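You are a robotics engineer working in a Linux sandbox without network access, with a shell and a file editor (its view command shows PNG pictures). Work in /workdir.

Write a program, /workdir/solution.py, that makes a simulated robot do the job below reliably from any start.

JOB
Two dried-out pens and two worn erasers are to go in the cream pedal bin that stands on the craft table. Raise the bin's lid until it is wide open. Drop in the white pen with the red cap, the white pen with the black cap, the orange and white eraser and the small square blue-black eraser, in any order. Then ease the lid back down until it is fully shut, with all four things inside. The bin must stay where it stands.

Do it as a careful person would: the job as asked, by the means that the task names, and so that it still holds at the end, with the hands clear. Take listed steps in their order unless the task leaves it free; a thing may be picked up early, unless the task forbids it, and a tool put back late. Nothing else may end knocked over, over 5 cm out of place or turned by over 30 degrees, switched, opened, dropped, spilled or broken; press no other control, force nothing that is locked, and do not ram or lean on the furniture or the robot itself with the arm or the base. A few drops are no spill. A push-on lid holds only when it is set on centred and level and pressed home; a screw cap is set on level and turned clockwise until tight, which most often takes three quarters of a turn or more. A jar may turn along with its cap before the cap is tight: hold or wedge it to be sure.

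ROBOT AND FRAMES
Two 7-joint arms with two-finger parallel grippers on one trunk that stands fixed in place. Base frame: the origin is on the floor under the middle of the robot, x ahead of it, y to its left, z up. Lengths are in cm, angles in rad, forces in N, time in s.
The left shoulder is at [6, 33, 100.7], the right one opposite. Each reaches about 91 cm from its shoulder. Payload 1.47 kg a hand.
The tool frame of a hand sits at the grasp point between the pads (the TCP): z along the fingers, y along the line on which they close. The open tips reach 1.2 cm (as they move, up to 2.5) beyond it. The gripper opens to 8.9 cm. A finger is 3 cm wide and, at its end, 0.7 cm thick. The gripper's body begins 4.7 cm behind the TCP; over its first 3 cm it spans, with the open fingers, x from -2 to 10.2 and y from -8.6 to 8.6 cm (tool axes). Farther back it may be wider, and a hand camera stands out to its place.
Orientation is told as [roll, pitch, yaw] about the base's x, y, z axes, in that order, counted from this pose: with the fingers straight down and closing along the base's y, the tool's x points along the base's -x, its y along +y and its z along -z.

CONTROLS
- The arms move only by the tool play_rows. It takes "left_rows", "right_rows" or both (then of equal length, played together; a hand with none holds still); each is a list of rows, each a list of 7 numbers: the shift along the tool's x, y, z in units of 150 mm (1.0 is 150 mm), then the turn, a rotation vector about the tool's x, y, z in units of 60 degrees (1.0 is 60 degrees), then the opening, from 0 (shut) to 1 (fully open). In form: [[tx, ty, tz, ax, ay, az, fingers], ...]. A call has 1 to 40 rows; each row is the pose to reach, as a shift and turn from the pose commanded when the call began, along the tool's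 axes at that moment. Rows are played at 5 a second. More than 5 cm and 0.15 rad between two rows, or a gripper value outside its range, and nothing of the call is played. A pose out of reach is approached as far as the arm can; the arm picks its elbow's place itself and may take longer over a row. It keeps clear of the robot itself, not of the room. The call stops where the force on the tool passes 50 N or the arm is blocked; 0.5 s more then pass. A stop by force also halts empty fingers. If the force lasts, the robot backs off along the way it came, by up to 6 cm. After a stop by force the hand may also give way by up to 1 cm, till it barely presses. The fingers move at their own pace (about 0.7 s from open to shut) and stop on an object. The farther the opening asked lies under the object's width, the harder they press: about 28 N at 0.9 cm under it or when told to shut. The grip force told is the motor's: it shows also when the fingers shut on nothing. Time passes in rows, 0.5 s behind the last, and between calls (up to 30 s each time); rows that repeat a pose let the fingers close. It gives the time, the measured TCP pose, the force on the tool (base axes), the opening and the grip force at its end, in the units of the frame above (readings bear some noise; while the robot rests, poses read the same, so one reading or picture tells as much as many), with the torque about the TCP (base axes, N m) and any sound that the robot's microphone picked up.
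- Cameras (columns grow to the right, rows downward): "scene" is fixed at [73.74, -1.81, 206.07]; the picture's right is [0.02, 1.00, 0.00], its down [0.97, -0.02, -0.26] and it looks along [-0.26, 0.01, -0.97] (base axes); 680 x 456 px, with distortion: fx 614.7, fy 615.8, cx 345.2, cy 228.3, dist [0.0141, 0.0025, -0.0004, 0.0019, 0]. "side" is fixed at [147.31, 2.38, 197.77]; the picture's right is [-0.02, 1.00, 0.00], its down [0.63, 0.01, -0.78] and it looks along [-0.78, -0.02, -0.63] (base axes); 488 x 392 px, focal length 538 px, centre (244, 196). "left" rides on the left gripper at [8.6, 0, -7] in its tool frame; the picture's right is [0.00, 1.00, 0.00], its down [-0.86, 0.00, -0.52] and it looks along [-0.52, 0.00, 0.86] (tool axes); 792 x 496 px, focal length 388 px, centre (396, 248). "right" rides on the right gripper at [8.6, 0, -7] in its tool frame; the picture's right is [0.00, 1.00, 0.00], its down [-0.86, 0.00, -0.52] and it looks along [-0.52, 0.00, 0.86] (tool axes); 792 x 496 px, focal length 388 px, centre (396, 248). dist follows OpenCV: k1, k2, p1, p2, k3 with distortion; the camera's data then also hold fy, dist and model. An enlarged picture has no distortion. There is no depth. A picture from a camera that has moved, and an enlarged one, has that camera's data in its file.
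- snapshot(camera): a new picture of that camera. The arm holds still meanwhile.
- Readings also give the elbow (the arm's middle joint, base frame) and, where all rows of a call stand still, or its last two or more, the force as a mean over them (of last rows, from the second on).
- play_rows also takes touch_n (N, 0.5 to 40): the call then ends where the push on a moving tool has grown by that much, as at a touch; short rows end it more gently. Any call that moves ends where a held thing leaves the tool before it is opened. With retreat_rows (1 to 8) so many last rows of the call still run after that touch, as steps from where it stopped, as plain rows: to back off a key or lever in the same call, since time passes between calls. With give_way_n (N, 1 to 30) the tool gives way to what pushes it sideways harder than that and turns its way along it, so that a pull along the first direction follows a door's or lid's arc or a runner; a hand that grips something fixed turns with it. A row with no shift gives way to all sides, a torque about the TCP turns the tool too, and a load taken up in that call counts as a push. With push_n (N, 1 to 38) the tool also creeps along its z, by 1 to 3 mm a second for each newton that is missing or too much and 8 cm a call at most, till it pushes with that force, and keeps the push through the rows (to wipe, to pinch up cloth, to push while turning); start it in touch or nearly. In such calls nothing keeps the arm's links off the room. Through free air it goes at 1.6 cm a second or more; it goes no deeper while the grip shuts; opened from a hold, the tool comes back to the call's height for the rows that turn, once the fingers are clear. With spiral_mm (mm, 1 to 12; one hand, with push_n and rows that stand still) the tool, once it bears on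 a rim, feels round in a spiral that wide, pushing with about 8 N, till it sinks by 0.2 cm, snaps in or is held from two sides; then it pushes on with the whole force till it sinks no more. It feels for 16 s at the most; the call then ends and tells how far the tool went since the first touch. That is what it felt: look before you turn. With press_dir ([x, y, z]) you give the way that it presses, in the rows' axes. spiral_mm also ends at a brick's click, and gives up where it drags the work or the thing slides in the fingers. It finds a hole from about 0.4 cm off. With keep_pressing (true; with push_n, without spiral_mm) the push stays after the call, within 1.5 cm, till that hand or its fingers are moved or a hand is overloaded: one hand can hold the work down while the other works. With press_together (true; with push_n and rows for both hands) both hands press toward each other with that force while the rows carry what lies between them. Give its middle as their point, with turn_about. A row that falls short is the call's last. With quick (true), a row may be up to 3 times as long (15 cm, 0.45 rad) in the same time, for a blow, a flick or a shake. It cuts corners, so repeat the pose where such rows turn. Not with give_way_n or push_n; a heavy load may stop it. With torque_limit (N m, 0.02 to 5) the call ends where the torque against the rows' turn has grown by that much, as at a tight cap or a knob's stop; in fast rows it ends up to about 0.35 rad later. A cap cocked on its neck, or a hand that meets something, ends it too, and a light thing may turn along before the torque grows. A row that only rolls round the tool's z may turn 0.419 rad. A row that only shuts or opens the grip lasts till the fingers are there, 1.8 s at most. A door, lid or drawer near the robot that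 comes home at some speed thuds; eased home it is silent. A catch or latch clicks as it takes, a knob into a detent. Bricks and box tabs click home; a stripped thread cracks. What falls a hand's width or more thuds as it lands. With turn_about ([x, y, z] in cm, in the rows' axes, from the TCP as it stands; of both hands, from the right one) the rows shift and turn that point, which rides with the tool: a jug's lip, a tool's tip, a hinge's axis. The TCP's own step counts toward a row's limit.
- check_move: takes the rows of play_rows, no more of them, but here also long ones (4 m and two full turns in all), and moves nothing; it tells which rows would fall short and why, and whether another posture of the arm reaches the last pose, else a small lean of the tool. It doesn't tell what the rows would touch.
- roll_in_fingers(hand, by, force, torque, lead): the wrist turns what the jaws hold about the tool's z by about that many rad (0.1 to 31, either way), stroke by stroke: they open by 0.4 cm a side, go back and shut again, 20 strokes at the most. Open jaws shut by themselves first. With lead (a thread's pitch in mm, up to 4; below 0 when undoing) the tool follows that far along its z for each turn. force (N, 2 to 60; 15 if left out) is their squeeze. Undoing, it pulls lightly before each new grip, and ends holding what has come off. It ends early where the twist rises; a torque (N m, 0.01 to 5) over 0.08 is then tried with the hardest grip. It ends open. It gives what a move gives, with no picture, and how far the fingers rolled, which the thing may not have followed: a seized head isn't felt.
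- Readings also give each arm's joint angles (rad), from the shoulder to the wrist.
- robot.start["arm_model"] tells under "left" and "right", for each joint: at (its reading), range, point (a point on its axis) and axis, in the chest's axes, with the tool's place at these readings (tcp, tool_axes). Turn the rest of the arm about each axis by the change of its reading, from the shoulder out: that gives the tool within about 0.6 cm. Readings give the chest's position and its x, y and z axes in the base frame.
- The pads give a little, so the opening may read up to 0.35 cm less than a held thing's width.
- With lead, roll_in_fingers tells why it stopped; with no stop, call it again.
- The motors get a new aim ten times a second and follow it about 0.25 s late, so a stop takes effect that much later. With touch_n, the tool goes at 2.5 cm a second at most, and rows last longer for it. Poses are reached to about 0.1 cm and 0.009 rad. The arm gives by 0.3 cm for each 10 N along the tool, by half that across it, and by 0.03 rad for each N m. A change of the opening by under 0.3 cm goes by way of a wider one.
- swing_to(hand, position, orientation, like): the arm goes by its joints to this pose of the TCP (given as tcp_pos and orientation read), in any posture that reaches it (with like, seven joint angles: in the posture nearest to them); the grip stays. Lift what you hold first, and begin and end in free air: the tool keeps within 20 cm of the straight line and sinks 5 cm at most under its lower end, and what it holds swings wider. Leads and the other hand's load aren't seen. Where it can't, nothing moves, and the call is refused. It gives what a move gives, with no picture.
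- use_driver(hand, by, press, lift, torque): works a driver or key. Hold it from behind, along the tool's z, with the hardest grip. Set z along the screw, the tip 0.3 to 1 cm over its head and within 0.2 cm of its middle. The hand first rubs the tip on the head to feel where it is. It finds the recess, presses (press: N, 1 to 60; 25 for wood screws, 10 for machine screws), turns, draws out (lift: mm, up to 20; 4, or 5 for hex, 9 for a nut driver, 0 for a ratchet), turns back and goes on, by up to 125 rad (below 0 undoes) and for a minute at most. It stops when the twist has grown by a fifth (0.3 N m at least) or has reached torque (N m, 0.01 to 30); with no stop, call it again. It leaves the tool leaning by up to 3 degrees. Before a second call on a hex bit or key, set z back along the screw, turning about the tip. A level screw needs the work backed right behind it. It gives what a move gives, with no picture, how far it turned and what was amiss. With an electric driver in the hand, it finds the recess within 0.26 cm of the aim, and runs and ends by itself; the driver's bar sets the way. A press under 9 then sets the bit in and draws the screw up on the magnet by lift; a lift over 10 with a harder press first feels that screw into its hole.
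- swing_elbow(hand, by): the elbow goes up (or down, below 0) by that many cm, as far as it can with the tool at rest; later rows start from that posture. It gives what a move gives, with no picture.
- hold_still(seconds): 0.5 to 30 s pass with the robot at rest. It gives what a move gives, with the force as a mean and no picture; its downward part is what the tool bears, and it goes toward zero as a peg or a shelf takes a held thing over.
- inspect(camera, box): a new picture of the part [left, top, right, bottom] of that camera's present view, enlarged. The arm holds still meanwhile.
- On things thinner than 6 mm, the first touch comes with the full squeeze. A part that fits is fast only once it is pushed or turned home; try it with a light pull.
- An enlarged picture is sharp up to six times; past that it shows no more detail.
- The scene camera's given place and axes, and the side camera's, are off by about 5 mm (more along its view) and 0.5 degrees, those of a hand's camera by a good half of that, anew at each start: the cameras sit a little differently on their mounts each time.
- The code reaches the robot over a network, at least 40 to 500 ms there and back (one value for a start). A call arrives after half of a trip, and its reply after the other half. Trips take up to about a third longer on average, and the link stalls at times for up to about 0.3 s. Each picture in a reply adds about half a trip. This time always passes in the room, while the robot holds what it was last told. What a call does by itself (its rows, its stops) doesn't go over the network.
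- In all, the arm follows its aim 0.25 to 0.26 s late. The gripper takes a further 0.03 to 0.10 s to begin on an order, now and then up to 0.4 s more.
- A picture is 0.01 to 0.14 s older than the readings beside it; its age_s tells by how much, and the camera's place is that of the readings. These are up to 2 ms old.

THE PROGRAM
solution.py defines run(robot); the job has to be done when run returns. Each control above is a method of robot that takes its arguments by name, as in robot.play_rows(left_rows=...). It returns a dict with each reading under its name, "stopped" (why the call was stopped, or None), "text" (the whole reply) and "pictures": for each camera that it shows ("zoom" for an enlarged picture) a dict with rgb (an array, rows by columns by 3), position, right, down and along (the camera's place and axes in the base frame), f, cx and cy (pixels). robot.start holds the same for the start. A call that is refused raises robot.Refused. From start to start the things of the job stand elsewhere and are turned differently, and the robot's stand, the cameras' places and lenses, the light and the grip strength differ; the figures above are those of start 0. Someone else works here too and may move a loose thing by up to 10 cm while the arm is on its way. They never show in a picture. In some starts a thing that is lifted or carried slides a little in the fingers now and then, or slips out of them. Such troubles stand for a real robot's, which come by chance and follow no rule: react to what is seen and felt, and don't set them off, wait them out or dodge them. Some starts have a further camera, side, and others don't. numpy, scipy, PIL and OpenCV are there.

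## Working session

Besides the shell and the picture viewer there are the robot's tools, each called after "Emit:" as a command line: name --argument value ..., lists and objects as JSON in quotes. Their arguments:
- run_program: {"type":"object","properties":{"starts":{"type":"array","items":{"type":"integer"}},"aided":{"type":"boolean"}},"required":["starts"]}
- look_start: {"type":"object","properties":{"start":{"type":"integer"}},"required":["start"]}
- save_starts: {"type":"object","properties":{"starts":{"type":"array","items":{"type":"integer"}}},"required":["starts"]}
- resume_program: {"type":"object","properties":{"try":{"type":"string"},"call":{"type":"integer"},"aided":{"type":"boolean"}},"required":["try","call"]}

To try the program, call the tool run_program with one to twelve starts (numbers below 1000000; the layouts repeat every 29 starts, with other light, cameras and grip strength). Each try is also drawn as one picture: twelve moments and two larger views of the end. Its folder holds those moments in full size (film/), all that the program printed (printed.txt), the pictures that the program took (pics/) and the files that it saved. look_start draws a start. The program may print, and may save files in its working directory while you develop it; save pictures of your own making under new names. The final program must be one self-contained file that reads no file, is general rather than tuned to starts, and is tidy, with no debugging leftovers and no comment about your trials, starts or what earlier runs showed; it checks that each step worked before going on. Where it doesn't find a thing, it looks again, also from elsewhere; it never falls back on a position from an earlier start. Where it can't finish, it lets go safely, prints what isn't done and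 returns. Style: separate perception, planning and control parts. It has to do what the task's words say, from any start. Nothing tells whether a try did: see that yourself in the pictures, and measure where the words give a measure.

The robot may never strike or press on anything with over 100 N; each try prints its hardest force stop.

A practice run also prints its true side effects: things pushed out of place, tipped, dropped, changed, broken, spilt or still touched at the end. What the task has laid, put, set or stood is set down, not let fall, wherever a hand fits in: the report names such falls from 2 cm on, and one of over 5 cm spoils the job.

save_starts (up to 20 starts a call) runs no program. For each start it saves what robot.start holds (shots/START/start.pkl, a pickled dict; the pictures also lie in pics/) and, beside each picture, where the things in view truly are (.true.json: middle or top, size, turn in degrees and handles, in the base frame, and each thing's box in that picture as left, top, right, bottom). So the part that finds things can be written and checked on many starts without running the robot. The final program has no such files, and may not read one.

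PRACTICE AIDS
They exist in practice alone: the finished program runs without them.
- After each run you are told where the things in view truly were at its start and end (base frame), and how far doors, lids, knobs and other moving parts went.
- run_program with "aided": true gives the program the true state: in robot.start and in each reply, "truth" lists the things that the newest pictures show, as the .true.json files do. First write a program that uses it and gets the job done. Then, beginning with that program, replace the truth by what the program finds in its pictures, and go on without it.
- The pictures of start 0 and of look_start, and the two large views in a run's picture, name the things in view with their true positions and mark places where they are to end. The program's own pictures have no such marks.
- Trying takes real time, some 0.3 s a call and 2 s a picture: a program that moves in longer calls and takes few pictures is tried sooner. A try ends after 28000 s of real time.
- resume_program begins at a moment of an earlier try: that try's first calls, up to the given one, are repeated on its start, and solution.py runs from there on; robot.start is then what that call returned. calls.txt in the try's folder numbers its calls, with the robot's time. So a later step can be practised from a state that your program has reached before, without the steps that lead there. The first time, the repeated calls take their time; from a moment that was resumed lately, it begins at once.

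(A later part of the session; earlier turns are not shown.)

```bash
cd /workdir; mkdir -p dev/old/src_v6_wip; cp src/* dev/old/src_v6_wip/; cat dev/old/src_v5/a_head.py dev/old/src_v5/b1_view.py dev/old/src_v5/b2_bin.py
```

```text
"""Raise a pedal bin's lid, drop two pens and two erasers in, and ease the lid shut.

The file has four parts: what is known of the scene, perception, planning and control.
Lengths are in cm and angles in rad, in the robot's base frame unless said otherwise.
"""
from dataclasses import dataclass, replace
from itertools import product

import cv2
import numpy as np
from scipy.spatial.transform import Rotation

# ======================================================================================
# The scene: geometry helpers, the hands, the bin and the things that go into it
# ======================================================================================

UP = np.array([0.0, 0.0, 1.0])
HANDS = ("left", "right")
FINGERS_DOWN = np.diag([-1.0, 1.0, -1.0])
FULL_OPENING = 8.87
FINGER_HALF_WIDTH = 1.5
FINGER_THICKNESS = 0.7
HAND_CAMERA_PLACE = np.array([8.6, 0.0, -7.0])
HAND_CAMERA_ALONG = np.array([-0.518, 0.0, 0.855])

TABLE_Z = 76.0
BIN_RADIUS = 12.5
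BIN_FLOOR = 2.4           # over the table
RIM_Z = TABLE_Z + 34.9
LID_HEIGHT = 4.6
LID_OPEN = np.radians(94.0)
TAB_END = 14.7            # from the bin's axis
TAB_HALF_WIDTH = 4.0
TAB_THICKNESS = 0.6
TAB_RISE = 0.2            # of the tab's middle over the hinge
PEDAL_END = 17.5
PEDAL_HALF_WIDTH = 5.0
PEDAL_Z = TABLE_Z + 4.4


class Trouble(Exception):
    """A step could not be done."""


def unit(v):
    v = np.asarray(v, float)
    return v / np.linalg.norm(v, axis=-1, keepdims=True)


def turn(vector):
    """Rotation matrix (or a stack of them) of a rotation vector."""
    return Rotation.from_rotvec(vector).as_matrix()


def turn_vector(matrix):
    return Rotation.from_matrix(matrix).as_rotvec()


def wrapped(angle, period=2 * np.pi):
    return (angle + period / 2) % period - period / 2


def heading(angle):
    """Level unit vector(s) at this angle from the base's x."""
    angle = np.asarray(angle, float)
    return np.stack([np.cos(angle), np.sin(angle), np.zeros_like(angle)], -1)


def tool_axes(z, x):
    """Tool orientation with its z along `z` and its x as near to `x` as can be."""
    z = unit(z)
    x = unit(x - z * np.dot(x, z))
    return np.column_stack([x, np.cross(z, x), z])


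def tip_reach(opening):
    """How far the finger tips stand beyond the TCP; they swing on 5.5 cm links."""
    return np.sqrt(5.5 ** 2 - (opening / 2 - 0.89) ** 2) - 3.0


@dataclass(frozen=True)
class Bin:
    """Where the bin stands, which way its tab points and how far its lid is raised."""
    x: float
    y: float
    yaw: float
    lid: float = 0.0

    @property
    def foot(self):
        return np.array([self.x, self.y, TABLE_Z])

    @property
    def axes(self):
        """Columns: toward the tab, along the hinge, up."""
        return turn(UP * self.yaw)

    @property
    def hinge(self):
        return np.array([self.x, self.y, RIM_Z]) - BIN_RADIUS * heading(self.yaw)

    def lid_axes(self, angle=None):
        """Columns: from the hinge to the tab, along the hinge, out of the lid's top."""
        angle = self.lid if angle is None else angle
        return self.axes @ turn([0.0, -angle, 0.0])


@dataclass(frozen=True)
class Kind:
    """A thing of the job: its size, and its coloured stretches along its length."""
    name: str
    length: float
    width: float
    height: float
    parts: tuple          # (colour, from, to), measured from the middle
    odds: float = 1.0     # of its lying so

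    @property
    def is_pen(self):
        return self.length > FULL_OPENING

    @property
    def is_block(self):
        return len(self.parts) == 1

    @property
    def symmetry(self):
        """The least turn after which it looks the same."""
        return 2 * np.pi if not self.is_block else np.pi / 2 if self.length == self.width else np.pi

    def strips(self):
        """Its outline in pieces: the side in quarter turns, the colour there, and points along the side."""
        strips = [(quarter, self.parts[part][0], np.linspace(-1, 1, 4) * (self.width / 2 - 0.4))
                  for quarter, part in ((0, -1), (2, 0))]
        return strips + [(quarter, colour, (quarter - 2) * np.linspace(begin + 0.4, end - 0.4, 6))
                         for quarter, (colour, begin, end) in product((1, 3), self.parts)]

    def on_edge(self):
        return self if self.is_pen else replace(self, width=self.height, height=self.width, odds=0.8)


KINDS = (
    Kind("pen with the red cap", 13.6, 1.15, 1.15, (("white", -6.8, 3.4), ("red", 3.4, 6.8))),
    Kind("pen with the black cap", 13.6, 1.15, 1.15, (("white", -6.8, 3.4), ("black", 3.4, 6.8))),
    Kind("orange and white eraser", 6.2, 2.2, 1.2, (("orange", -3.1, 0.8), ("white", 0.8, 3.1))),
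    Kind("blue-black eraser", 2.8, 2.8, 1.2, (("black", -1.4, 1.4),)),
)


@dataclass(frozen=True, eq=False)
class Thing:
    """A thing as it was seen lying on the table."""
    kind: Kind
    x: float
    y: float
    yaw: float
    score: float
    clutter: np.ndarray   # rows of x, y on other things round it

    @property
    def middle(self):
        return np.array([self.x, self.y, TABLE_Z + self.kind.height / 2])

    def distance(self, other):
        return np.hypot(self.x - other.x, self.y - other.y)

    def covers(self, other):
        """Whether the two take up some of the same place."""
        mine, theirs = self.spheres(), other.spheres()
        return np.linalg.norm(mine[:, None, :2] - theirs[:, :2], axis=-1).min() < 1.3

    def spheres(self):
        """Rows of x, y, z, radius that enclose it."""
        kind = self.kind
        count = int(np.ceil(kind.length / 2.3))
        along = (np.arange(count) + 0.5) / count * kind.length - kind.length / 2
        centres = self.middle + along[:, None] * heading(self.yaw)
        return np.column_stack([centres, np.full(count, np.hypot(kind.width, kind.length / count) / 2)])


# ======================================================================================
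# Perception: pictures, and finding the bin and the things in them
# ======================================================================================

class View:
    """One picture and its camera. `robot` holds rows of x, y, z, radius that may block the sight."""

    def __init__(self, picture, robot):
        self.position = np.array(picture["position"], float)
        self.axes = np.column_stack([picture["right"], picture["down"], picture["along"]])
        self.focal = np.array([picture["f"], picture.get("fy", picture["f"])])
        self.centre = np.array([picture["cx"], picture["cy"]]) - 0.5
        self.distortion = picture.get("dist", np.zeros(5))
        self.colour = np.log(picture["rgb"].astype(np.float32) + 4.0)
        self.open = self._past(robot)

    def _past(self, spheres):
        """One where a pixel's line of sight passes all the spheres, else zero."""
        height, width = self.colour.shape[:2]
        pixels = np.stack(np.meshgrid(np.arange(1.5, width, 4), np.arange(1.5, height, 4)), -1)
        sights = unit(np.dstack([(pixels - self.centre) / self.focal, np.ones(pixels.shape[:2])]))
        centres = (spheres[:, :3] - self.position) @ self.axes
        tangents = (centres ** 2).sum(1) - (spheres[:, 3] + 0.4) ** 2
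        blocked = (sights @ centres[tangents > 0].T > np.sqrt(tangents[tangents > 0])).any(-1)
        return cv2.resize((~blocked).astype(np.float32), (width, height))

    def project(self, points):
        """Pixels (column, row) of the points; far outside for points that the camera doesn't face."""
        local = (points - self.position) @ self.axes
        x, y = (local[..., i] / np.maximum(local[..., 2], 1e-3) for i in (0, 1))
        k1, k2, p1, p2, k3 = self.distortion
        square = x * x + y * y
        swell = 1 + square * (k1 + square * (k2 + square * k3))
        lens = np.stack([x * swell + 2 * p1 * x * y + p2 * (square + 2 * x * x),
                         y * swell + 2 * p2 * x * y + p1 * (square + 2 * y * y)], -1)
        return np.where((square < 4.0)[..., None], lens * self.focal + self.centre, -1e3)

    def scale(self, point):
        """Pixels to the cm at this point."""
        return self.focal[0] / np.linalg.norm(point - self.position)

    def open_past(self, bodies):
        """Like `open`, but also zero on these convex bodies, each given by its corners."""
        mask = self.open.copy()
        for corners in bodies:
            local = (corners - self.position) @ self.axes
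            ahead, behind = local[local[:, 2] > 2.0], local[local[:, 2] <= 2.0, None]
            if len(ahead):
                cuts = behind + (ahead - behind) * (2.0 - behind[..., 2:]) / (ahead - behind)[..., 2:]
                local = np.vstack([ahead, cuts.reshape(-1, 3)])
                pixels = local[:, :2] / local[:, 2:] * self.focal + self.centre
                cv2.fillConvexPoly(mask, cv2.convexHull(pixels.round().astype(np.int32)), 0.0)
        return mask

    def slopes(self, blur):
        """The colours' change to the right and downward over about `blur` pixels."""
        smooth = cv2.GaussianBlur(self.colour, (0, 0), blur)
        gain = 2.5 * np.hypot(blur, 0.8) / 8
        return [cv2.Sobel(smooth, -1, dx, 1 - dx, scale=gain) for dx in (1, 0)]


def read(image, pixels):
    """The image's values at these pixels; zero outside it."""
    flat = pixels.reshape(-1, 2).astype(np.float32)
    padded = np.resize(flat, (len(flat) // 1000 + 1, 1000, 2))
    values = cv2.remap(image, padded, None, cv2.INTER_LINEAR).reshape(-1, *image.shape[2:])
    return values[:len(flat)].reshape(pixels.shape[:-1] + image.shape[2:])


def grid(xs, ys, z):
    """Points (len(xs), len(ys), 3) on a level plane."""
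    return np.stack(np.meshgrid(xs, ys, [z], indexing="ij"), -1)[:, :, 0]


def edge_fit(view, slopes, points, along, outward=None):
    """How well the picture has edges at these points that run `along`: -1 to 1, and 0 where unseen.

    With `outward`, the picture also has to turn lighter that way."""
    pixels = view.project(points)
    run = unit(view.project(points + 0.1 * along) - pixels + 1e-9)
    across = run[..., ::-1] * [1, -1]
    right, down = (read(slope, pixels) for slope in slopes)
    over, beside = (right * way[..., :1] + down * way[..., 1:] for way in (across, run))
    if outward is None:
        over, beside = (over ** 2).mean(-1), (beside ** 2).mean(-1)
        size = np.sqrt(over + beside) + 1e-6
        return (over - beside) / size / (size + 0.25)
    side = np.sign(((view.project(points + 0.1 * outward) - pixels) * across).sum(-1))
    over, beside = side * over.mean(-1), beside.mean(-1)
    size = np.hypot(over, beside) + 1e-6
    return over * np.abs(over) / size / (size + 0.5)


# An open finger's outline as the hand's camera sees it: from, to and outward, in the tool's axes.
FINGER_OUTLINE = np.array([((1.42, 5.28, 1.05), (1.42, 5.28, 0.0), (0, 1, 0)),
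                           ((1.42, 5.38, -0.4), (1.42, 5.38, -1.6), (0, 1, 0)),
                           ((1.42, 4.8, 1.1), (1.42, 5.2, 1.1), (0, 0, 1)),
                           ((1.1, 4.52, 1.1), (-1.1, 4.52, 1.1), (0, 0, 1)),
                           ((-1.53, 4.52, 0.7), (-1.53, 4.52, -0.5), (-1, 0, 0))])


def camera_error(view, position, axes):
    """How far a hand's camera sits from its given place, in the tool's axes, as its open fingers show."""
    begin, end, outward = np.repeat(np.vstack([FINGER_OUTLINE, FINGER_OUTLINE * [1, -1, 1]]), 6, 0).transpose(1, 0, 2)
    points = begin + np.resize(np.linspace(0, 1, 6), (len(begin), 1)) * (end - begin)
    error = np.zeros(3)
    for step, count, blur in ((0.1, 9, 2.5), (0.025, 5, 1.0)):
        errors = error + step * np.array(list(product(range(-count, count + 1), repeat=3)))
        fit = edge_fit(view, view.slopes(blur), position + (points - errors[:, None]) @ axes.T,
                       unit(end - begin) @ axes.T, outward @ axes.T).mean(1)
        error = errors[fit.argmax()]
    return error if fit.max() > 0.3 else np.zeros(3)


# ---- The bin ---------------------------------------------------------------------------
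# It is found by its edges: the lid's outline, the dark bands at its rim and foot, and the dark
# tab, pedal and hinge plate, which tell how it is turned.

ROUND = heading(np.linspace(0, 2 * np.pi, 48, endpoint=False))
# Radius and height over the hinge.
LID_PROFILE = np.array([(12.5, -0.3), (12.5, 0.7), (11.0, 2.2), (6.0, 3.7), (0.0, 4.2)])
# Radius, height, and whether the light side is above or below.
BAND_EDGES = ((12.35, TABLE_Z, -1), (12.3, TABLE_Z + 3.0, 1), (12.4, RIM_Z - 1.4, -1), (12.45, RIM_Z - 0.4, 1))
# Root, tip and half width, from the hinge.
TAB_PLATE = ((24.5, 0.0, 0.25), (27.05, 0.0, 0.25), 3.75)
PEDAL_PLATE = ((25.0, 0.0, PEDAL_Z - RIM_Z), (30.2, 0.0, PEDAL_Z - RIM_Z), PEDAL_HALF_WIDTH)
HINGE_PLATE = ((0.0, 0.0, 1.2), (-0.2, 0.0, -3.3), 3.3)
YAWS = np.radians(np.arange(0.0, 360.0, 0.5))


def seen_edge_fit(view, slopes, points, along, outward=None):
    return edge_fit(view, slopes, points, along, outward) * read(view.open, view.project(points))


def round_edges_fit(view, slopes, places, shut):
    """For each place (N, 3) of the bin's axis: how well its round edges fit the picture."""
    edges = []
    for radius, height, light_side in BAND_EDGES if shut else BAND_EDGES[:3]:
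        points = places[:, None] + radius * ROUND + height * UP
        edges.append((points, (unit(view.position - points) * ROUND).sum(-1) > 0.15, light_side * UP))
    for before, (radius, height), after in zip(LID_PROFILE, LID_PROFILE[1:], LID_PROFILE[2:]) if shut else ():
        points = places[:, None] + radius * ROUND + (RIM_Z + height) * UP
        facing = [((view.position - points) * (rise * ROUND - spread * UP)).sum(-1) > 0
                  for spread, rise in ((radius, height) - before, after - (radius, height))]
        edges.append((points, facing[0] != facing[1], None))
    if not shut:
        mouth = places[:, None] + 12.4 * ROUND + (RIM_Z - 0.4) * UP
        edges.append((mouth, (unit(view.position - mouth) * ROUND).sum(-1) < 0.15, None))
    total = np.zeros(len(places))
    for points, shown, outward in edges:
        place, azimuth = np.nonzero(shown)
        if len(place):
            fit = seen_edge_fit(view, slopes, points[shown], np.cross(UP, ROUND)[azimuth], outward)
            total += np.bincount(place, fit, len(places))
    return total / len(ROUND)


def behind_bin(view, bin_, points):
    """Whether the bin's body hides the points."""
    start, way = (points - bin_.foot)[..., :2], (view.position - points)[..., :2]
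    last = np.clip((RIM_Z + 1.0 - points[..., 2]) / np.maximum(view.position[2] - points[..., 2], 1e-3), 0, 1)
    share = np.clip(-(start * way).sum(-1) / (way ** 2).sum(-1), 0, last)
    return np.linalg.norm(start + share[..., None] * way, axis=-1) < BIN_RADIUS - 0.1


def hinged_frames(bin_, yaws, lids):
    """Origins (N, 1, 3) and axes as rows (N, 3, 3) of frames on the hinge, for these yaws and lid angles."""
    yaws, lids = (np.atleast_1d(angles) for angles in np.broadcast_arrays(yaws, lids))
    origins = np.array([bin_.x, bin_.y, RIM_Z]) - BIN_RADIUS * heading(yaws)
    return origins[:, None], (turn(np.outer(yaws, UP)) @ turn(np.outer(lids, [0, -1, 0]))).transpose(0, 2, 1)


def plate_fit(view, slopes, bin_, plate, frames):
    """For each frame: how well the sides and the end of a dark plate fit the picture."""
    (root, tip, half_width), (origins, axes) = (np.array(part) for part in plate), frames
    reach, across = unit(tip - root), np.array([0.0, 1.0, 0.0])
    outline = [(root + share * (tip - root) + side * half_width * across, reach, side * across)
               for side, share in product((-1, 1), np.linspace(0.1, 0.8, 5))]
    outline += [(tip + share * half_width * across, across, reach) for share in np.linspace(-0.8, 0.8, 6)]
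    points, along, outward = (np.array(part) @ axes for part in zip(*outline))
    points, face = points + origins, (np.cross(reach, across) @ axes)[:, None]
    shown = ~behind_bin(view, bin_, points) & (np.abs((unit(view.position - points) * face).sum(-1)) > 0.15)
    return (seen_edge_fit(view, slopes, points, along, outward) * shown).mean(1)


def lid_fit(view, slopes, bin_, frames):
    """For each frame of the lid: how well its edge and its tab fit the picture."""
    origins, axes = frames
    fits = [seen_edge_fit(view, slopes, origins + (BIN_RADIUS * ROUND + [BIN_RADIUS, 0, height]) @ axes,
                          np.cross(UP, ROUND) @ axes) for height in LID_PROFILE[:2, 1]]
    return np.maximum(*fits).mean(1) + plate_fit(view, slopes, bin_, TAB_PLATE, frames)


def yaw_fit(view, bin_):
    """For each of YAWS: how well the parts that tell the bin's turn fit the picture."""
    slopes, level = view.slopes(1.2), hinged_frames(bin_, YAWS, 0.0)
    if bin_.lid:
        return lid_fit(view, slopes, bin_, hinged_frames(bin_, YAWS, bin_.lid))
    return sum(plate_fit(view, slopes, bin_, plate, level) for plate in (TAB_PLATE, PEDAL_PLATE, HINGE_PLATE))


def spot_bin(views, lid):
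    """Where the bin roughly stands, by a search of the whole table; None if nothing like it shows."""
    places = grid(np.arange(30.0, 95.0), np.arange(-55.0, 56.0), 0.0).reshape(-1, 3)
    middle = np.array([55.0, 0.0, RIM_Z - 15.0])
    fit = sum(round_edges_fit(view, view.slopes(0.45 * view.scale(middle)), places, not lid) for view in views)
    best = places[fit.argmax()]
    rival = fit[np.linalg.norm(places - best, axis=1) > 5.0].max()
    return Bin(best[0], best[1], 0.0, lid) if fit.max() > 1.3 * rival else None


def bin_as_seen(view, bin_):
    """The bin at the place where this picture has it, and how well that fits."""
    place = np.array([bin_.x, bin_.y, 0.0])
    for step, count in ((0.25, 8), (0.06, 5)):
        steps = step * np.arange(-count, count + 1)
        places = place + grid(steps, steps, 0.0).reshape(-1, 3)
        slopes = view.slopes(max(0.8, 0.7 * step * view.scale(bin_.hinge)))
        fit = round_edges_fit(view, slopes, places, not bin_.lid)
        place = places[fit.argmax()]
    return replace(bin_, x=place[0], y=place[1]), fit.max()


def measure_bin(views, bin_):
    """The bin by all these pictures, the near ones counting most; and by how much its turn beats any other."""
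    places, weights, fit = [], [], np.zeros(len(YAWS))
    for view in views:
        seen, quality = bin_as_seen(view, bin_)
        places.append((seen.x, seen.y))
        weights.append(1e-6 + ramp(quality, 0.1, 0.3) / np.linalg.norm(view.position - bin_.foot - 30 * UP) ** 2)
        fit += yaw_fit(view, seen)
    best = YAWS[fit.argmax()]
    offsets = wrapped(YAWS - best)
    peak = np.maximum(0, fit - 0.8 * fit.max()) * (np.abs(offsets) < 0.15) + 1e-12
    lead = fit.max() - fit[np.abs(offsets) > 0.4].max()
    return Bin(*np.average(places, 0, weights), best + np.average(offsets, weights=peak), bin_.lid), lead


def lid_angle(view, bin_):
    """How far the lid is raised, by a picture from above: the bin's mouth is dark unless the lid is on it."""
    def light(points):
        pixels = view.project(points)
        return np.median(read(view.colour, pixels)[read(past_lid, pixels) > 0.5])

    raised = replace(bin_, lid=LID_OPEN)
    past_lid = view.open_past(bin_bodies(raised)[2:])
    mouth = bin_.foot + (RIM_Z - TABLE_Z) * UP + np.linspace(2.0, 10.0, 5)[:, None, None] * ROUND
    if light(mouth) > light(bin_.foot + 25.0 * ROUND) - 0.7:
        return 0.0
    seen, angles = bin_as_seen(view, raised)[0], np.radians(np.arange(50.0, 106.0))
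    return angles[lid_fit(view, view.slopes(1.2), seen, hinged_frames(seen, seen.yaw, angles)).argmax()]


def bin_has_moved(before, after, bin_):
    """Whether the bin's edges have left their places between two pictures of a fixed camera."""
    seen = bin_as_seen(before, bin_)[0]
    old, new = (round_edges_fit(view, view.slopes(0.8), np.array([[seen.x, seen.y, 0.0]]), not bin_.lid)[0]
                for view in (before, after))
    return new < 0.85 * old


def bin_has_gained(before, after, bin_):
    """Whether something has come to lie on the open bin's floor between two pictures from above."""
    beside = sum(after.open_past([bin_.foot + 11.0 * ROUND + height * UP]) for height in (BIN_FLOOR, RIM_Z - TABLE_Z))
    shown = (before.open * after.open_past(bin_bodies(bin_)[2:]) > 0.99) & (beside == 0)
    change = cv2.GaussianBlur((after.colour - before.colour).mean(-1), (0, 0), 1.5)[shown]
    return shown.any() and (np.abs(change - np.median(change)) > 0.2).sum() > 2.0 * after.scale(bin_.foot) ** 2


def bin_bodies(bin_):
    """The bin's wall, pedal, lid and tab as convex bodies, each given by its corners."""
    wall = bin_.foot + np.vstack([(BIN_RADIUS + 0.3) * ROUND + height * UP for height in (0, RIM_Z - TABLE_Z)])
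    pedal = np.array(list(product((BIN_RADIUS - 1, PEDAL_END + 0.4), (-PEDAL_HALF_WIDTH - 0.2, PEDAL_HALF_WIDTH + 0.2),
                                  (1.0, PEDAL_Z - TABLE_Z + 0.2))))
    lid = np.vstack([(radius + 0.4) * ROUND + height * UP for radius, height in LID_PROFILE])
    tab = np.array(list(product((BIN_RADIUS - 1, TAB_END + 0.3), (-TAB_HALF_WIDTH, TAB_HALF_WIDTH), (-0.3, 0.7))))
    on_lid = [bin_.hinge + (part + [BIN_RADIUS, 0, 0]) @ bin_.lid_axes().T for part in (lid, tab)]
    return [wall, bin_.foot + pedal @ bin_.axes.T, *on_lid]
```

```bash
cd /workdir; cat dev/old/src_v5/b3_things.py dev/old/src_v5/c_kin.py
```

```text
# ---- The things on the table -----------------------------------------------------------
# A picture is laid flat on the table and each colour is told against the table's own colour
# nearby, which takes out light and colour cast. A thing shows by its coloured stretches, its
# outline and the bare table round it. The erasers are glossy, so their tops may glint.
# A thing that has fallen or been moved is also looked for wherever the table has changed.

COLOUR_AXES = np.array([[1 / 3, 1 / 3, 1 / 3], [2.0, -2.0, 0.0], [0.0, -2.5, 2.5]]).T   # light, red, blue
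TINTS = {"white": [(0.5, -0.2, 0.65)],
         "black": [(-0.8, -0.15, 0.75)],
         "red": [(-0.3, 1.8, 0.8)],
         "orange": [(0.0, 0.9, -0.7), (0.2, 0.55, 0.05)]}
TABLE_AREA = np.array([(20.0, -75.0), (100.0, 75.0)])
CELL = 0.2
MAP_HEIGHT = 0.6          # of the map's plane over the table
LIKELY, SURE, PLAIN = 0.35, 0.5, 0.7      # scores: worth a look, good enough to grip, beyond doubt


def ramp(values, zero, one):
    return np.clip((values - zero) / (one - zero), 0, 1).astype(np.float32)


def table_front(views, bin_):
    """How far ahead the table begins: the long straight edge on which the views agree best."""
    xs = np.arange(TABLE_AREA[0, 0], bin_.x - 5.0, 0.25)
    lines, along = grid(xs, np.arange(-60.0, 61.0, 2.0), TABLE_Z), np.array([0.0, 1.0, 0.0])
    fits = np.array([seen_edge_fit(view, view.slopes(max(1.0, 0.35 * view.scale(bin_.foot))), lines, along).mean(1)
                     for view in views])
    agreement = np.sqrt(cv2.dilate(fits, np.ones((1, 5))).clip(0)).sum(0)
    return xs[(agreement + fits.sum(0)).argmax()]


def usual_colour(colour, seen):
    """The median colour round each cell, over about a hand's length."""
    shrunk, share = (cv2.resize(image, None, fx=0.25, fy=0.25, interpolation=cv2.INTER_AREA)
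                     for image in (colour, seen))
    shrunk = np.where(share[..., None] > 0.99, shrunk, np.nan)
    windows = np.lib.stride_tricks.sliding_window_view(
        np.pad(shrunk, ((7, 7), (7, 7), (0, 0)), constant_values=np.nan), (15, 15), (0, 1))
    ordered = np.sort(windows.reshape(*shrunk.shape, -1))
    middle = np.isfinite(ordered).sum(-1, keepdims=True) // 2
    median = np.nan_to_num(np.take_along_axis(ordered, middle, -1)[..., 0])
    return cv2.resize(median, colour.shape[1::-1])


def tint_map(change, tint):
    """How much each cell's colour differs from the table's in this way, from 0 to 1."""
    along = change @ unit(tint)
    return ramp(along / np.linalg.norm(tint), 0.2, 0.6) * ramp(along / (np.linalg.norm(change, axis=-1) + 1e-6), 0.55, 0.8)


def edge_map(colour):
    """Each cell's edge as a vector: up to one long, and at twice the angle of the edge's normal."""
    smooth = cv2.GaussianBlur(colour, (0, 0), 0.6) * np.float32([1.0, 0.6, 0.6])
    by_x, by_y = (cv2.Sobel(smooth, -1, 1 - row, row, scale=0.3) for row in (1, 0))
    size = np.sqrt((by_x ** 2 + by_y ** 2).sum(-1)) + 1e-6
    doubled = np.dstack([(by_x ** 2 - by_y ** 2).sum(-1), (2 * by_x * by_y).sum(-1)])
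    return doubled * (ramp(size, 0.04, 0.17) / size ** 2)[..., None]


class TableMap:
    """The table, or its part `near` a point, as one view shows it from straight above.

    A thing's poses are rows of x, y and yaw. What lies before the table's `front` counts as bare."""

    def __init__(self, view, bin_, front, near=None):
        area = TABLE_AREA if near is None else near[:2] + np.array([[-28.0], [28.0]])
        self.camera, self.corner, self.front = view.position, area[0], front
        points = grid(*(np.arange(low, high, CELL) for low, high in area.T), TABLE_Z + MAP_HEIGHT)
        pixels, self.places = view.project(points), points[..., :2]
        self.seen = (read(view.open_past(bin_bodies(bin_)), pixels) > 0.99).astype(np.float32)
        colour = (read(cv2.GaussianBlur(view.colour, (0, 0), 0.6), pixels) @ COLOUR_AXES).astype(np.float32)
        change, edges = self._against_table(colour, ramp(points[..., :1], front + 0.5, front + 1.0))
        self.light = cv2.GaussianBlur(change[..., 0], (0, 0), 0.6)
        self.bare = ramp(np.linalg.norm(change * [0.4, 1, 1], axis=-1), 0.5, 0.25)
        self.tints = {name: np.max([tint_map(change, tint) for tint in tints], 0) for name, tints in TINTS.items()}
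        self.edges = edges * cv2.erode(self.seen, np.ones((3, 3)))[..., None]

    def _against_table(self, colour, on_table):
        """How each cell's colour differs from the table's, and the edges."""
        return (colour - usual_colour(colour, self.seen * on_table[..., 0])) * on_table, edge_map(colour) * on_table

    def _cells(self, poses, along, across, height):
        """For each pose: where the map shows the grid of points `along` by `across` a thing, so high up on it."""
        along, across = (np.ravel(part) for part in np.meshgrid(along, across, indexing="ij"))
        x, y, yaw = (poses - [*self.camera[:2], 0]).T[..., None]
        swell = (self.camera[2] - TABLE_Z - MAP_HEIGHT) / (self.camera[2] - TABLE_Z - height)
        return (np.stack([(y + np.sin(yaw) * along + np.cos(yaw) * across) * swell,
                          (x + np.cos(yaw) * along - np.sin(yaw) * across) * swell], -1)
                + (self.camera[:2] - self.corner)[::-1]) / CELL

    def _side_cells(self, kind, poses, quarter, out, along):
        """Like `_cells`, for points `out` from one side of the thing's outline and `along` it."""
        poses, reach = poses + [0, 0, quarter * np.pi / 2], (kind.width if quarter % 2 else kind.length) / 2
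        faces_away = ((poses[:, :2] - self.camera[:2]) * heading(poses[:, 2])[:, :2]).sum(1, keepdims=True) > -reach
        return self._cells(poses, reach + np.array(out), along, kind.height * faces_away)

    def _mean(self, image, cells, unseen):
        seen = read(self.seen, cells)
        return (seen * read(image, cells) + (1 - seen) * unseen).mean(1)

    def _colour_score(self, kind, poses):
        scores = []
        for colour, begin, end in kind.parts:
            cells = self._cells(poses, np.linspace(begin + 0.3, end - 0.3, 8),
                                np.linspace(-1, 1, 3) * (kind.width / 2 - 0.3), kind.height / 2)
            in_sight = ramp(read(self.seen, cells).mean(1), 0.1, 0.4)
            scores.append(self._mean(self.tints[colour], cells, 0.45) * in_sight)
        return np.prod(scores, 0) ** (2 / len(scores))

    def _surround_score(self, kind, poses):
        """One for bare table all round; less beside other things, least where a colour runs on."""
        apart = {colour: (1 - self.tints[colour]) * (0.55 + 0.45 * self.bare) for colour, *_ in kind.parts}
        scores = [self._mean(apart[colour], self._side_cells(kind, poses, quarter, (0.65, 1.05), strip), 0.75)
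                  for quarter, colour, strip in kind.strips()]
        return np.sqrt(np.min(scores, 0)) * np.mean(scores, 0) ** 2

    def _outline_fits(self, kind, poses):
        """For each strip of the outline and each pose: how well it shows as an edge."""
        fits = []
        for quarter, _, strip in kind.strips():
            cells = self._side_cells(kind, poses, quarter, (-0.2, 0.0, 0.2), strip)
            fit = (read(self.edges, cells) * heading(2 * poses[:, 2:] + quarter * np.pi)[..., :2]).sum(-1)
            fit += 0.4 * (1 - read(self.seen, cells))
            fits.append(fit.reshape(len(poses), 3, -1).mean(2).max(1).clip(0, 1))
        return np.array(fits)

    def _glint_score(self, kind, poses):
        """Whether a block's top is plain, as it is where it mirrors a light."""
        spans = (np.linspace(-1, 1, 5) * (size / 2 - 0.55) for size in (kind.length, kind.width))
        cells = self._cells(poses, *spans, kind.height)
        light = read(self.light, cells)
        rough = (light + light[:, ::-1]).std(1) / 2     # an even slope across the top cancels
        return ramp(rough, 0.11, 0.05) * read(self.seen, cells).min(1)

    def _scores(self, kind, poses):
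        """For each pose: how much it looks as if the thing lay so, from 0 to 1."""
        score = self._colour_score(kind, poses)
        if kind.is_block:
            outline = self._outline_fits(kind, poses)
            score = np.maximum(np.sqrt(score), 0.8 * self._glint_score(kind, poses))
            score *= np.sqrt(outline.min(0)) * outline.mean(0)
        return kind.odds * score * self._surround_score(kind, poses)

    def _worth_a_try(self, kind, colour):
        """Cells round which enough of the table is bare."""
        if kind.is_block:
            return cv2.blur(self.bare, (31, 31)) > 0.45
        return (cv2.blur(self.bare, (31, 31)) > 0.3) & (cv2.blur(self.tints[colour], (25, 25)) < 0.7)

    def _first_guesses(self, kind):
        """Poses in which the thing's most telling part lies on a small patch like it."""
        colour, begin, end = next(part for part in kind.parts if part[0] != "white")
        if kind.is_block:
            likely = cv2.blur(np.linalg.norm(self.edges, axis=-1), (21, 21)) > 0.25
        else:
            likely = cv2.blur(self.tints[colour] * self.seen, (5, 5)) > 0.45
        places = self.places[::2, ::2][(likely & self._worth_a_try(kind, colour))[::2, ::2]]
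        yaws = np.arange(0, kind.symmetry, np.radians(5 if kind.is_pen else 15))
        middles = places[:, None] - (begin + end) / 2 * heading(yaws)[:, :2]
        poses = np.column_stack([middles.reshape(-1, 2), np.tile(yaws, len(places))])
        if kind.is_pen:
            return poses[read(self.tints["white"], self._cells(poses, 0, 0, MAP_HEIGHT))[:, 0] > 0.2]
        return poses

    def _settle(self, kind, pose):
        """The middle of the best poses near this one."""
        steps = np.array(list(product(range(-3, 4), repeat=3))) * [0.15, 0.15, 0.35 / kind.length]
        for _ in range(4):
            scores = self._scores(kind, pose + steps)
            pose = pose + np.average(steps, 0, np.maximum(scores - 0.8 * scores.max(), 1e-9))
        return Thing(kind, *pose, scores.max(), self._clutter(kind, pose))

    def _clutter(self, kind, pose):
        """Points on the outlines of other things near this pose."""
        outlines = cv2.blur(np.linalg.norm(self.edges, axis=-1), (3, 3)) * (1 - cv2.erode(self.bare, np.ones((3, 3))))
        points = self.places[::2, ::2][outlines[::2, ::2] > 0.6]
        local = (points - pose[:2]) @ turn(UP * pose[2])[:2, :2]
        apart = (np.abs(local) - [kind.length / 2, kind.width / 2]).max(1)
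        return points[(apart > 1.5) & (apart < 14.0) & (points[:, 0] > self.front + 2.0)]

    def find(self, kind):
        """A few places where the thing may lie."""
        poses, found = self._first_guesses(kind), []
        scores = self._scores(kind, poses) if len(poses) else np.zeros(1)
        while len(found) < 3 and scores.max() > 0.08:
            best = poses[scores.argmax()]
            found.append(self._settle(kind, best))
            scores[np.linalg.norm(poses[:, :2] - best[:2], axis=1) < 3.0] = 0
        return found

    def shows(self, thing):
        """The share of the thing's place that is in sight."""
        spans = (np.linspace(-0.5, 0.5, 5) * (size + 1.0) for size in (thing.kind.length, thing.kind.width))
        return float(read(self.seen, self._cells(np.array([[thing.x, thing.y, thing.yaw]]), *spans, MAP_HEIGHT)).mean())


def change_odds(before, after, bin_):
    """For each square cm of the table: the odds that a thing has come to it between two sets of fixed views."""
    points = grid(*(np.arange(low, high, 1.0) for low, high in TABLE_AREA.T), TABLE_Z + 1.5)
    changed, watched = np.zeros((2, *points.shape[:2]), np.float32)
    for old, new in zip(before, after):
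        shown = old.open_past(bin_bodies(bin_)) * new.open_past(bin_bodies(bin_)) > 0.99
        change = cv2.GaussianBlur(new.colour - old.colour, (0, 0), 1.0)
        change = np.abs(change - np.median(change[shown], 0)).max(-1) * shown
        pixels = new.project(points)
        changed = np.maximum(changed, read(cv2.dilate(ramp(change, 0.12, 0.25), np.ones((3, 3))), pixels))
        watched = np.maximum(watched, read(shown.astype(np.float32), pixels))
    return np.maximum(cv2.dilate(changed, np.ones((5, 5))), 0.7 * (1 - cv2.erode(watched, np.ones((5, 5)))))


class ClutterMap(TableMap):
    """A map that also finds the `lost` things among other things, on them or over the table's edge.

    There it asks for a clear outline in place of bare table, and for `odds` as from `change_odds`."""

    def __init__(self, view, bin_, front, near, lost, odds):
        super().__init__(view, bin_, front, near)
        self.plain, self.lost, self.odds = TableMap(view, bin_, front, near), lost, odds

    def find(self, kind):
        found = self.plain.find(kind)
        if kind.name in self.lost and not any(thing.score > PLAIN for thing in found):
            return found + super().find(kind)
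        return found

    def _against_table(self, colour, on_table):
        """The table is the least blue of the large surfaces."""
        colours = colour[self.seen * on_table[..., 0] > 0.99]
        table = np.median(colours[colours[:, 2] <= np.percentile(colours[:, 2], 40)], 0) if len(colours) else 0.0
        return colour - table, edge_map(colour)

    def _odds_at(self, places):
        return read(self.odds, (places - TABLE_AREA[0])[..., ::-1])

    def _worth_a_try(self, kind, colour):
        return self._odds_at(self.places) > 0.3

    def _scores(self, kind, poses):
        """A raised thing looks longer, so only a block's ends have to show."""
        score, outline = self._colour_score(kind, poses), self._outline_fits(kind, poses)
        if kind.is_block:
            score = np.maximum(np.sqrt(score), 0.8 * self._glint_score(kind, poses)) * np.sqrt(outline.min(0))
        else:
            outline = outline[2:]
        return kind.odds * self._odds_at(poses[:, :2]) * (poses[:, 0] > self.front) * score * outline.mean(0) ** 1.5


class Sightings:
    """Where the things that are still out may lie; newer pictures overrule older ones."""

    def __init__(self):
        self.shapes = set(KINDS)
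        self.things, self.refuted = [], []
        self.last_places = {}

    def take_in(self, table):
        """Forgets what the map shows to be gone, and adds and gives what it shows."""
        found = []
        for thing in sorted((thing for shape in self.shapes for thing in table.find(shape)), key=lambda t: -t.score):
            if thing.score > LIKELY and not any(better.covers(thing) for better in found):
                found.append(thing)
        self.things = found + [thing for thing in self.things if table.shows(thing) < 0.9]
        self.last_places.update({thing.kind.name: thing.middle for thing in found[::-1] if self._is_sure(thing)})
        return found

    def _is_sure(self, thing):
        doubted = any(old.kind.name == thing.kind.name and old.distance(thing) < 2.5 for old in self.refuted)
        return thing.score > (PLAIN if doubted else SURE)

    def of(self, kind):
        return sorted((thing for thing in self.things if thing.kind.name == kind.name), key=lambda t: -t.score)

    def sure(self, kind):
        return next(filter(self._is_sure, self.of(kind)), None)

    def likely(self, kind):
        """The best sighting near the place where the thing is last known to have been."""
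        place = self.last_places.get(kind.name, np.inf)
        return next((thing for thing in self.of(kind) if np.linalg.norm(thing.middle - place) < 15.0), None)

    def confirm(self, thing, table):
        """The thing as a close look shows it, which may be elsewhere by now; or None."""
        needed = SURE if self._is_sure(thing) else LIKELY
        seen = next((new for new in self.take_in(table) if new.kind.name == thing.kind.name
                     and new.score > (needed if new.distance(thing) < 2.5 else SURE)), None)
        self.things = [old for old in self.things if old is not thing]
        if seen is None:
            self.refuted.append(thing)
            return None
        self.forget(thing.kind)
        self.things.append(seen)
        return replace(seen, yaw=thing.yaw + wrapped(seen.yaw - thing.yaw, seen.kind.symmetry))

    def forget(self, kind):
        self.things = [thing for thing in self.things if thing.kind.name != kind.name]

    def note_gone(self, kind):
        self.forget(kind)
        self.shapes = {shape for shape in self.shapes if shape.name != kind.name}

    def note_fall(self, kind, place):
        """The thing has left the fingers over this place, and may have landed on its edge."""
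        self.note_gone(kind)
        self.shapes |= {kind, kind.on_edge()}
        self.last_places[kind.name] = np.array([*place[:2], TABLE_Z])


# ======================================================================================
# Planning: arm kinematics, clearances, free paths, and plans for the lid and the things
# ======================================================================================

NO_SPHERES = np.zeros((0, 4))


class Arm:
    """Kinematics of one arm and a hull of spheres round it, for many postures at once."""

    def __init__(self, start, hand):
        model = start["arm_model"][hand]
        chest, chest_axes = np.array(start["chest position"]), np.array(start["chest axes"]).T
        self.hand = hand
        self.rest = np.array(model["at"])
        self.low, self.high = np.array(model["range"]).T
        self.points = np.array(model["point"]) @ chest_axes.T + chest
        self.axes = unit(model["axis"]) @ chest_axes.T
        self.tcp = chest_axes @ np.array(model["tcp"]) + chest
        self.tool = Rotation.from_matrix(chest_axes @ np.array(model["tool_axes"]).T).as_matrix()
        self.cross = np.array([np.cross(np.eye(3), axis) for axis in self.axes])
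        self.link, self.centres, self.radii = self._link_spheres()

    def _link_spheres(self):
        """For each sphere: the joint that carries it, its centre at rest and its radius."""
        shoulder, _, upper, elbow, wrist, _, flange = self.points
        mirror = 1 if self.hand == "right" else -1
        shoulder_side, elbow_side, wrist_side = mirror * self.axes[1], -mirror * self.axes[3], mirror * self.axes[5]
        fore = self.axes[4] * np.sign(self.axes[4] @ (wrist - elbow))
        along, z = unit(upper - shoulder), self.tool[:, 2]
        spheres = [(0, shoulder - h * UP, 6.6) for h in (7, 14, 21)]
        spheres += [(0, shoulder, 7.0),
                    (1, shoulder + 7 * shoulder_side, 6.2),
                    (1, shoulder + 7 * shoulder_side + 7 * along, 6.2),
                    (1, shoulder + 5 * shoulder_side + 13 * along, 6.2),
                    (1, shoulder + 15 * along, 5.8),
                    (2, shoulder + 22 * along, 5.8),
                    (2, elbow, 6.3),
                    (3, elbow + 6.5 * elbow_side, 5.8),
                    (3, wrist - 29.5 * fore + 6.5 * elbow_side + (elbow - wrist + 34.25 * fore) / 2, 5.8),
                    (3, wrist - 25 * fore + 5 * elbow_side, 5.8),
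                    (3, wrist - 23 * fore, 5.2),
                    (3, wrist - 17 * fore, 5.0),
                    (4, wrist - 12 * fore - 1.5 * wrist_side, 5.4),
                    (4, wrist - 6 * fore - 5.5 * wrist_side, 5.0),
                    (4, wrist - 5.5 * wrist_side, 5.0),
                    (5, wrist, 5.4),
                    (5, flange - 11.5 * z, 5.0),
                    (5, flange - 7 * z, 4.7),
                    (5, flange - 3 * z, 4.6)]
        link, centres, radii = zip(*spheres)
        return np.array(link), np.array(centres), np.array(radii)

    def _chain(self, q):
        """Rotation and shift of every link from its place at rest: (7, N, 3, 3), (7, N, 3)."""
        change = np.atleast_2d(q) - self.rest
        rotation, shift = np.eye(3), np.zeros(3)
        rotations, shifts = [], []
        for point, cross, angle in zip(self.points, self.cross, change.T[:, :, None, None]):
            on_axis = rotation @ point + shift
            rotation = rotation @ (np.eye(3) + np.sin(angle) * cross + (1 - np.cos(angle)) * (cross @ cross))
            shift = on_axis - rotation @ point
            rotations.append(rotation)
            shifts.append(shift)
        return np.array(rotations), np.array(shifts)

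    def pose(self, q):
        """TCP positions (N, 3) and tool axes (N, 3, 3)."""
        rotations, shifts = self._chain(q)
        return rotations[6] @ self.tcp + shifts[6], rotations[6] @ self.tool

    def jacobian(self, q):
        """The pose, and its Jacobian (N, 6, 7) in m and rad."""
        rotations, shifts = self._chain(q)
        tcp = rotations[6] @ self.tcp + shifts[6]
        points = (rotations @ self.points[:, None, :, None])[..., 0] + shifts
        axes = (rotations @ self.axes[:, None, :, None])[..., 0]
        columns = np.concatenate([np.cross(axes, tcp - points) / 100, axes], -1)
        return tcp, rotations[6] @ self.tool, columns.transpose(1, 2, 0)

    def solve(self, q, position, axes, steps=40, margin=None):
        """Least joint motion from the postures q to the poses; with `margin`, within the ranges."""
        q = np.array(np.atleast_2d(q), float)
        for step in range(steps + 1):
            tcp, tool, jacobian = self.jacobian(q)
            error = np.hstack([(position - tcp) / 100, turn_vector(axes @ tool.transpose(0, 2, 1))])
            reached = np.abs(error).max(1) < 5e-4
            if step == steps or reached.all():
                return q, reached
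            across = jacobian.transpose(0, 2, 1)
            change = (across @ np.linalg.solve(jacobian @ across + 1e-4 * np.eye(6), error[..., None]))[..., 0]
            q += change / np.maximum(1, np.abs(change).max(1, keepdims=True) / 0.4)
            if margin is not None:
                q = np.clip(q, self.low + margin, self.high - margin)

    def range_left(self, q):
        return np.minimum(q - self.low, self.high - q).min(-1)

    def agility(self, q):
        """Zero where the arm is stretched or otherwise cannot move the tool every way."""
        jacobian = self.jacobian(q)[2]
        return np.sqrt(np.abs(np.linalg.eigvalsh(jacobian @ jacobian.transpose(0, 2, 1))[:, 0]))

    def elbow(self, q):
        """The elbow's height, and how far that is under the top of its circle round the arm's line."""
        rotations, shifts = self._chain(q)
        elbow, wrist = (rotations[i] @ self.points[i] + shifts[i] - self.points[0] for i in (3, 4))
        line = unit(wrist)
        spoke = elbow - line * (elbow * line).sum(1, keepdims=True)
        top = np.linalg.norm(spoke, axis=1) * np.linalg.norm(line[:, :2], axis=1)
        return elbow[:, 2] + self.points[0, 2], top - spoke[:, 2]

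    def spheres(self, q, hand):
        """Centres (N, S, 3) and radii (S) of the links' spheres, followed by those of `hand`."""
        rotations, shifts = self._chain(q)
        link = np.r_[self.link, np.full(len(hand), 6)]
        rest = np.vstack([self.centres, self.tcp + hand[:, :3] @ self.tool.T])
        centres = np.empty((rotations.shape[1], len(link), 3))
        for joint in range(7):
            on = link == joint
            centres[:, on] = rest[on] @ rotations[joint].transpose(0, 2, 1) + shifts[joint][:, None]
        return centres, np.r_[self.radii, hand[:, 3]]

    def hull(self, q, opening):
        """Rows of x, y, z, radius round the arm and its hand in one posture."""
        centres, radii = self.spheres(q, hand_spheres(opening))
        return np.column_stack([centres[0], radii])

    def apart(self, q, other):
        """How far the links lie apart at the most, in these postures and the others."""
        one, two = (self.spheres(postures, NO_SPHERES)[0] for postures in (q, other))
        return np.linalg.norm(one - two, axis=-1).max(1)

    def turned_out(self, angles):
        """The rest posture, turned outward at the shoulder by each of these angles."""
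        return self.rest + np.outer(angles, np.sign(self.axes[0, 2] * self.points[0, 1]) * np.eye(7)[0])


def hand_spheres(opening, load=None, fingers=True):
    """Rows of x, y, z, radius in the tool's axes: the gripper, its camera and what it holds."""
    half, tip = opening / 2, tip_reach(opening)
    rows = [(0, 0, -14.0, 4.2), (8.9, 0, -7.8, 2.4), (5.5, 0, -10.8, 1.7), (-4.2, 0, -9.2, 1.9), (-4.2, 0, -11.2, 1.9)]
    for side in (-1, 1):
        rows += [(0, side * 1.8, -10.5, 3.6), (0, side * 2.0, -7.0, 2.8), (0, side * 3.8, -17.0, 2.0),
                 (0, side * (half * 0.7 + 3.4), tip - 8.0, 2.3), (0, side * (half + 1.3), tip - 5.3, 1.8)]
    if fingers:
        for side, x, (back, radius) in product((-1, 1), (-1, 1), ((0.45, 0.55), (1.8, 0.8), (3.3, 1.0))):
            rows.append((x * (FINGER_HALF_WIDTH - 0.7 * radius), side * (half + 0.7 * radius), tip - back, radius))
    return np.array(rows, float) if load is None else np.vstack([rows, load])
```

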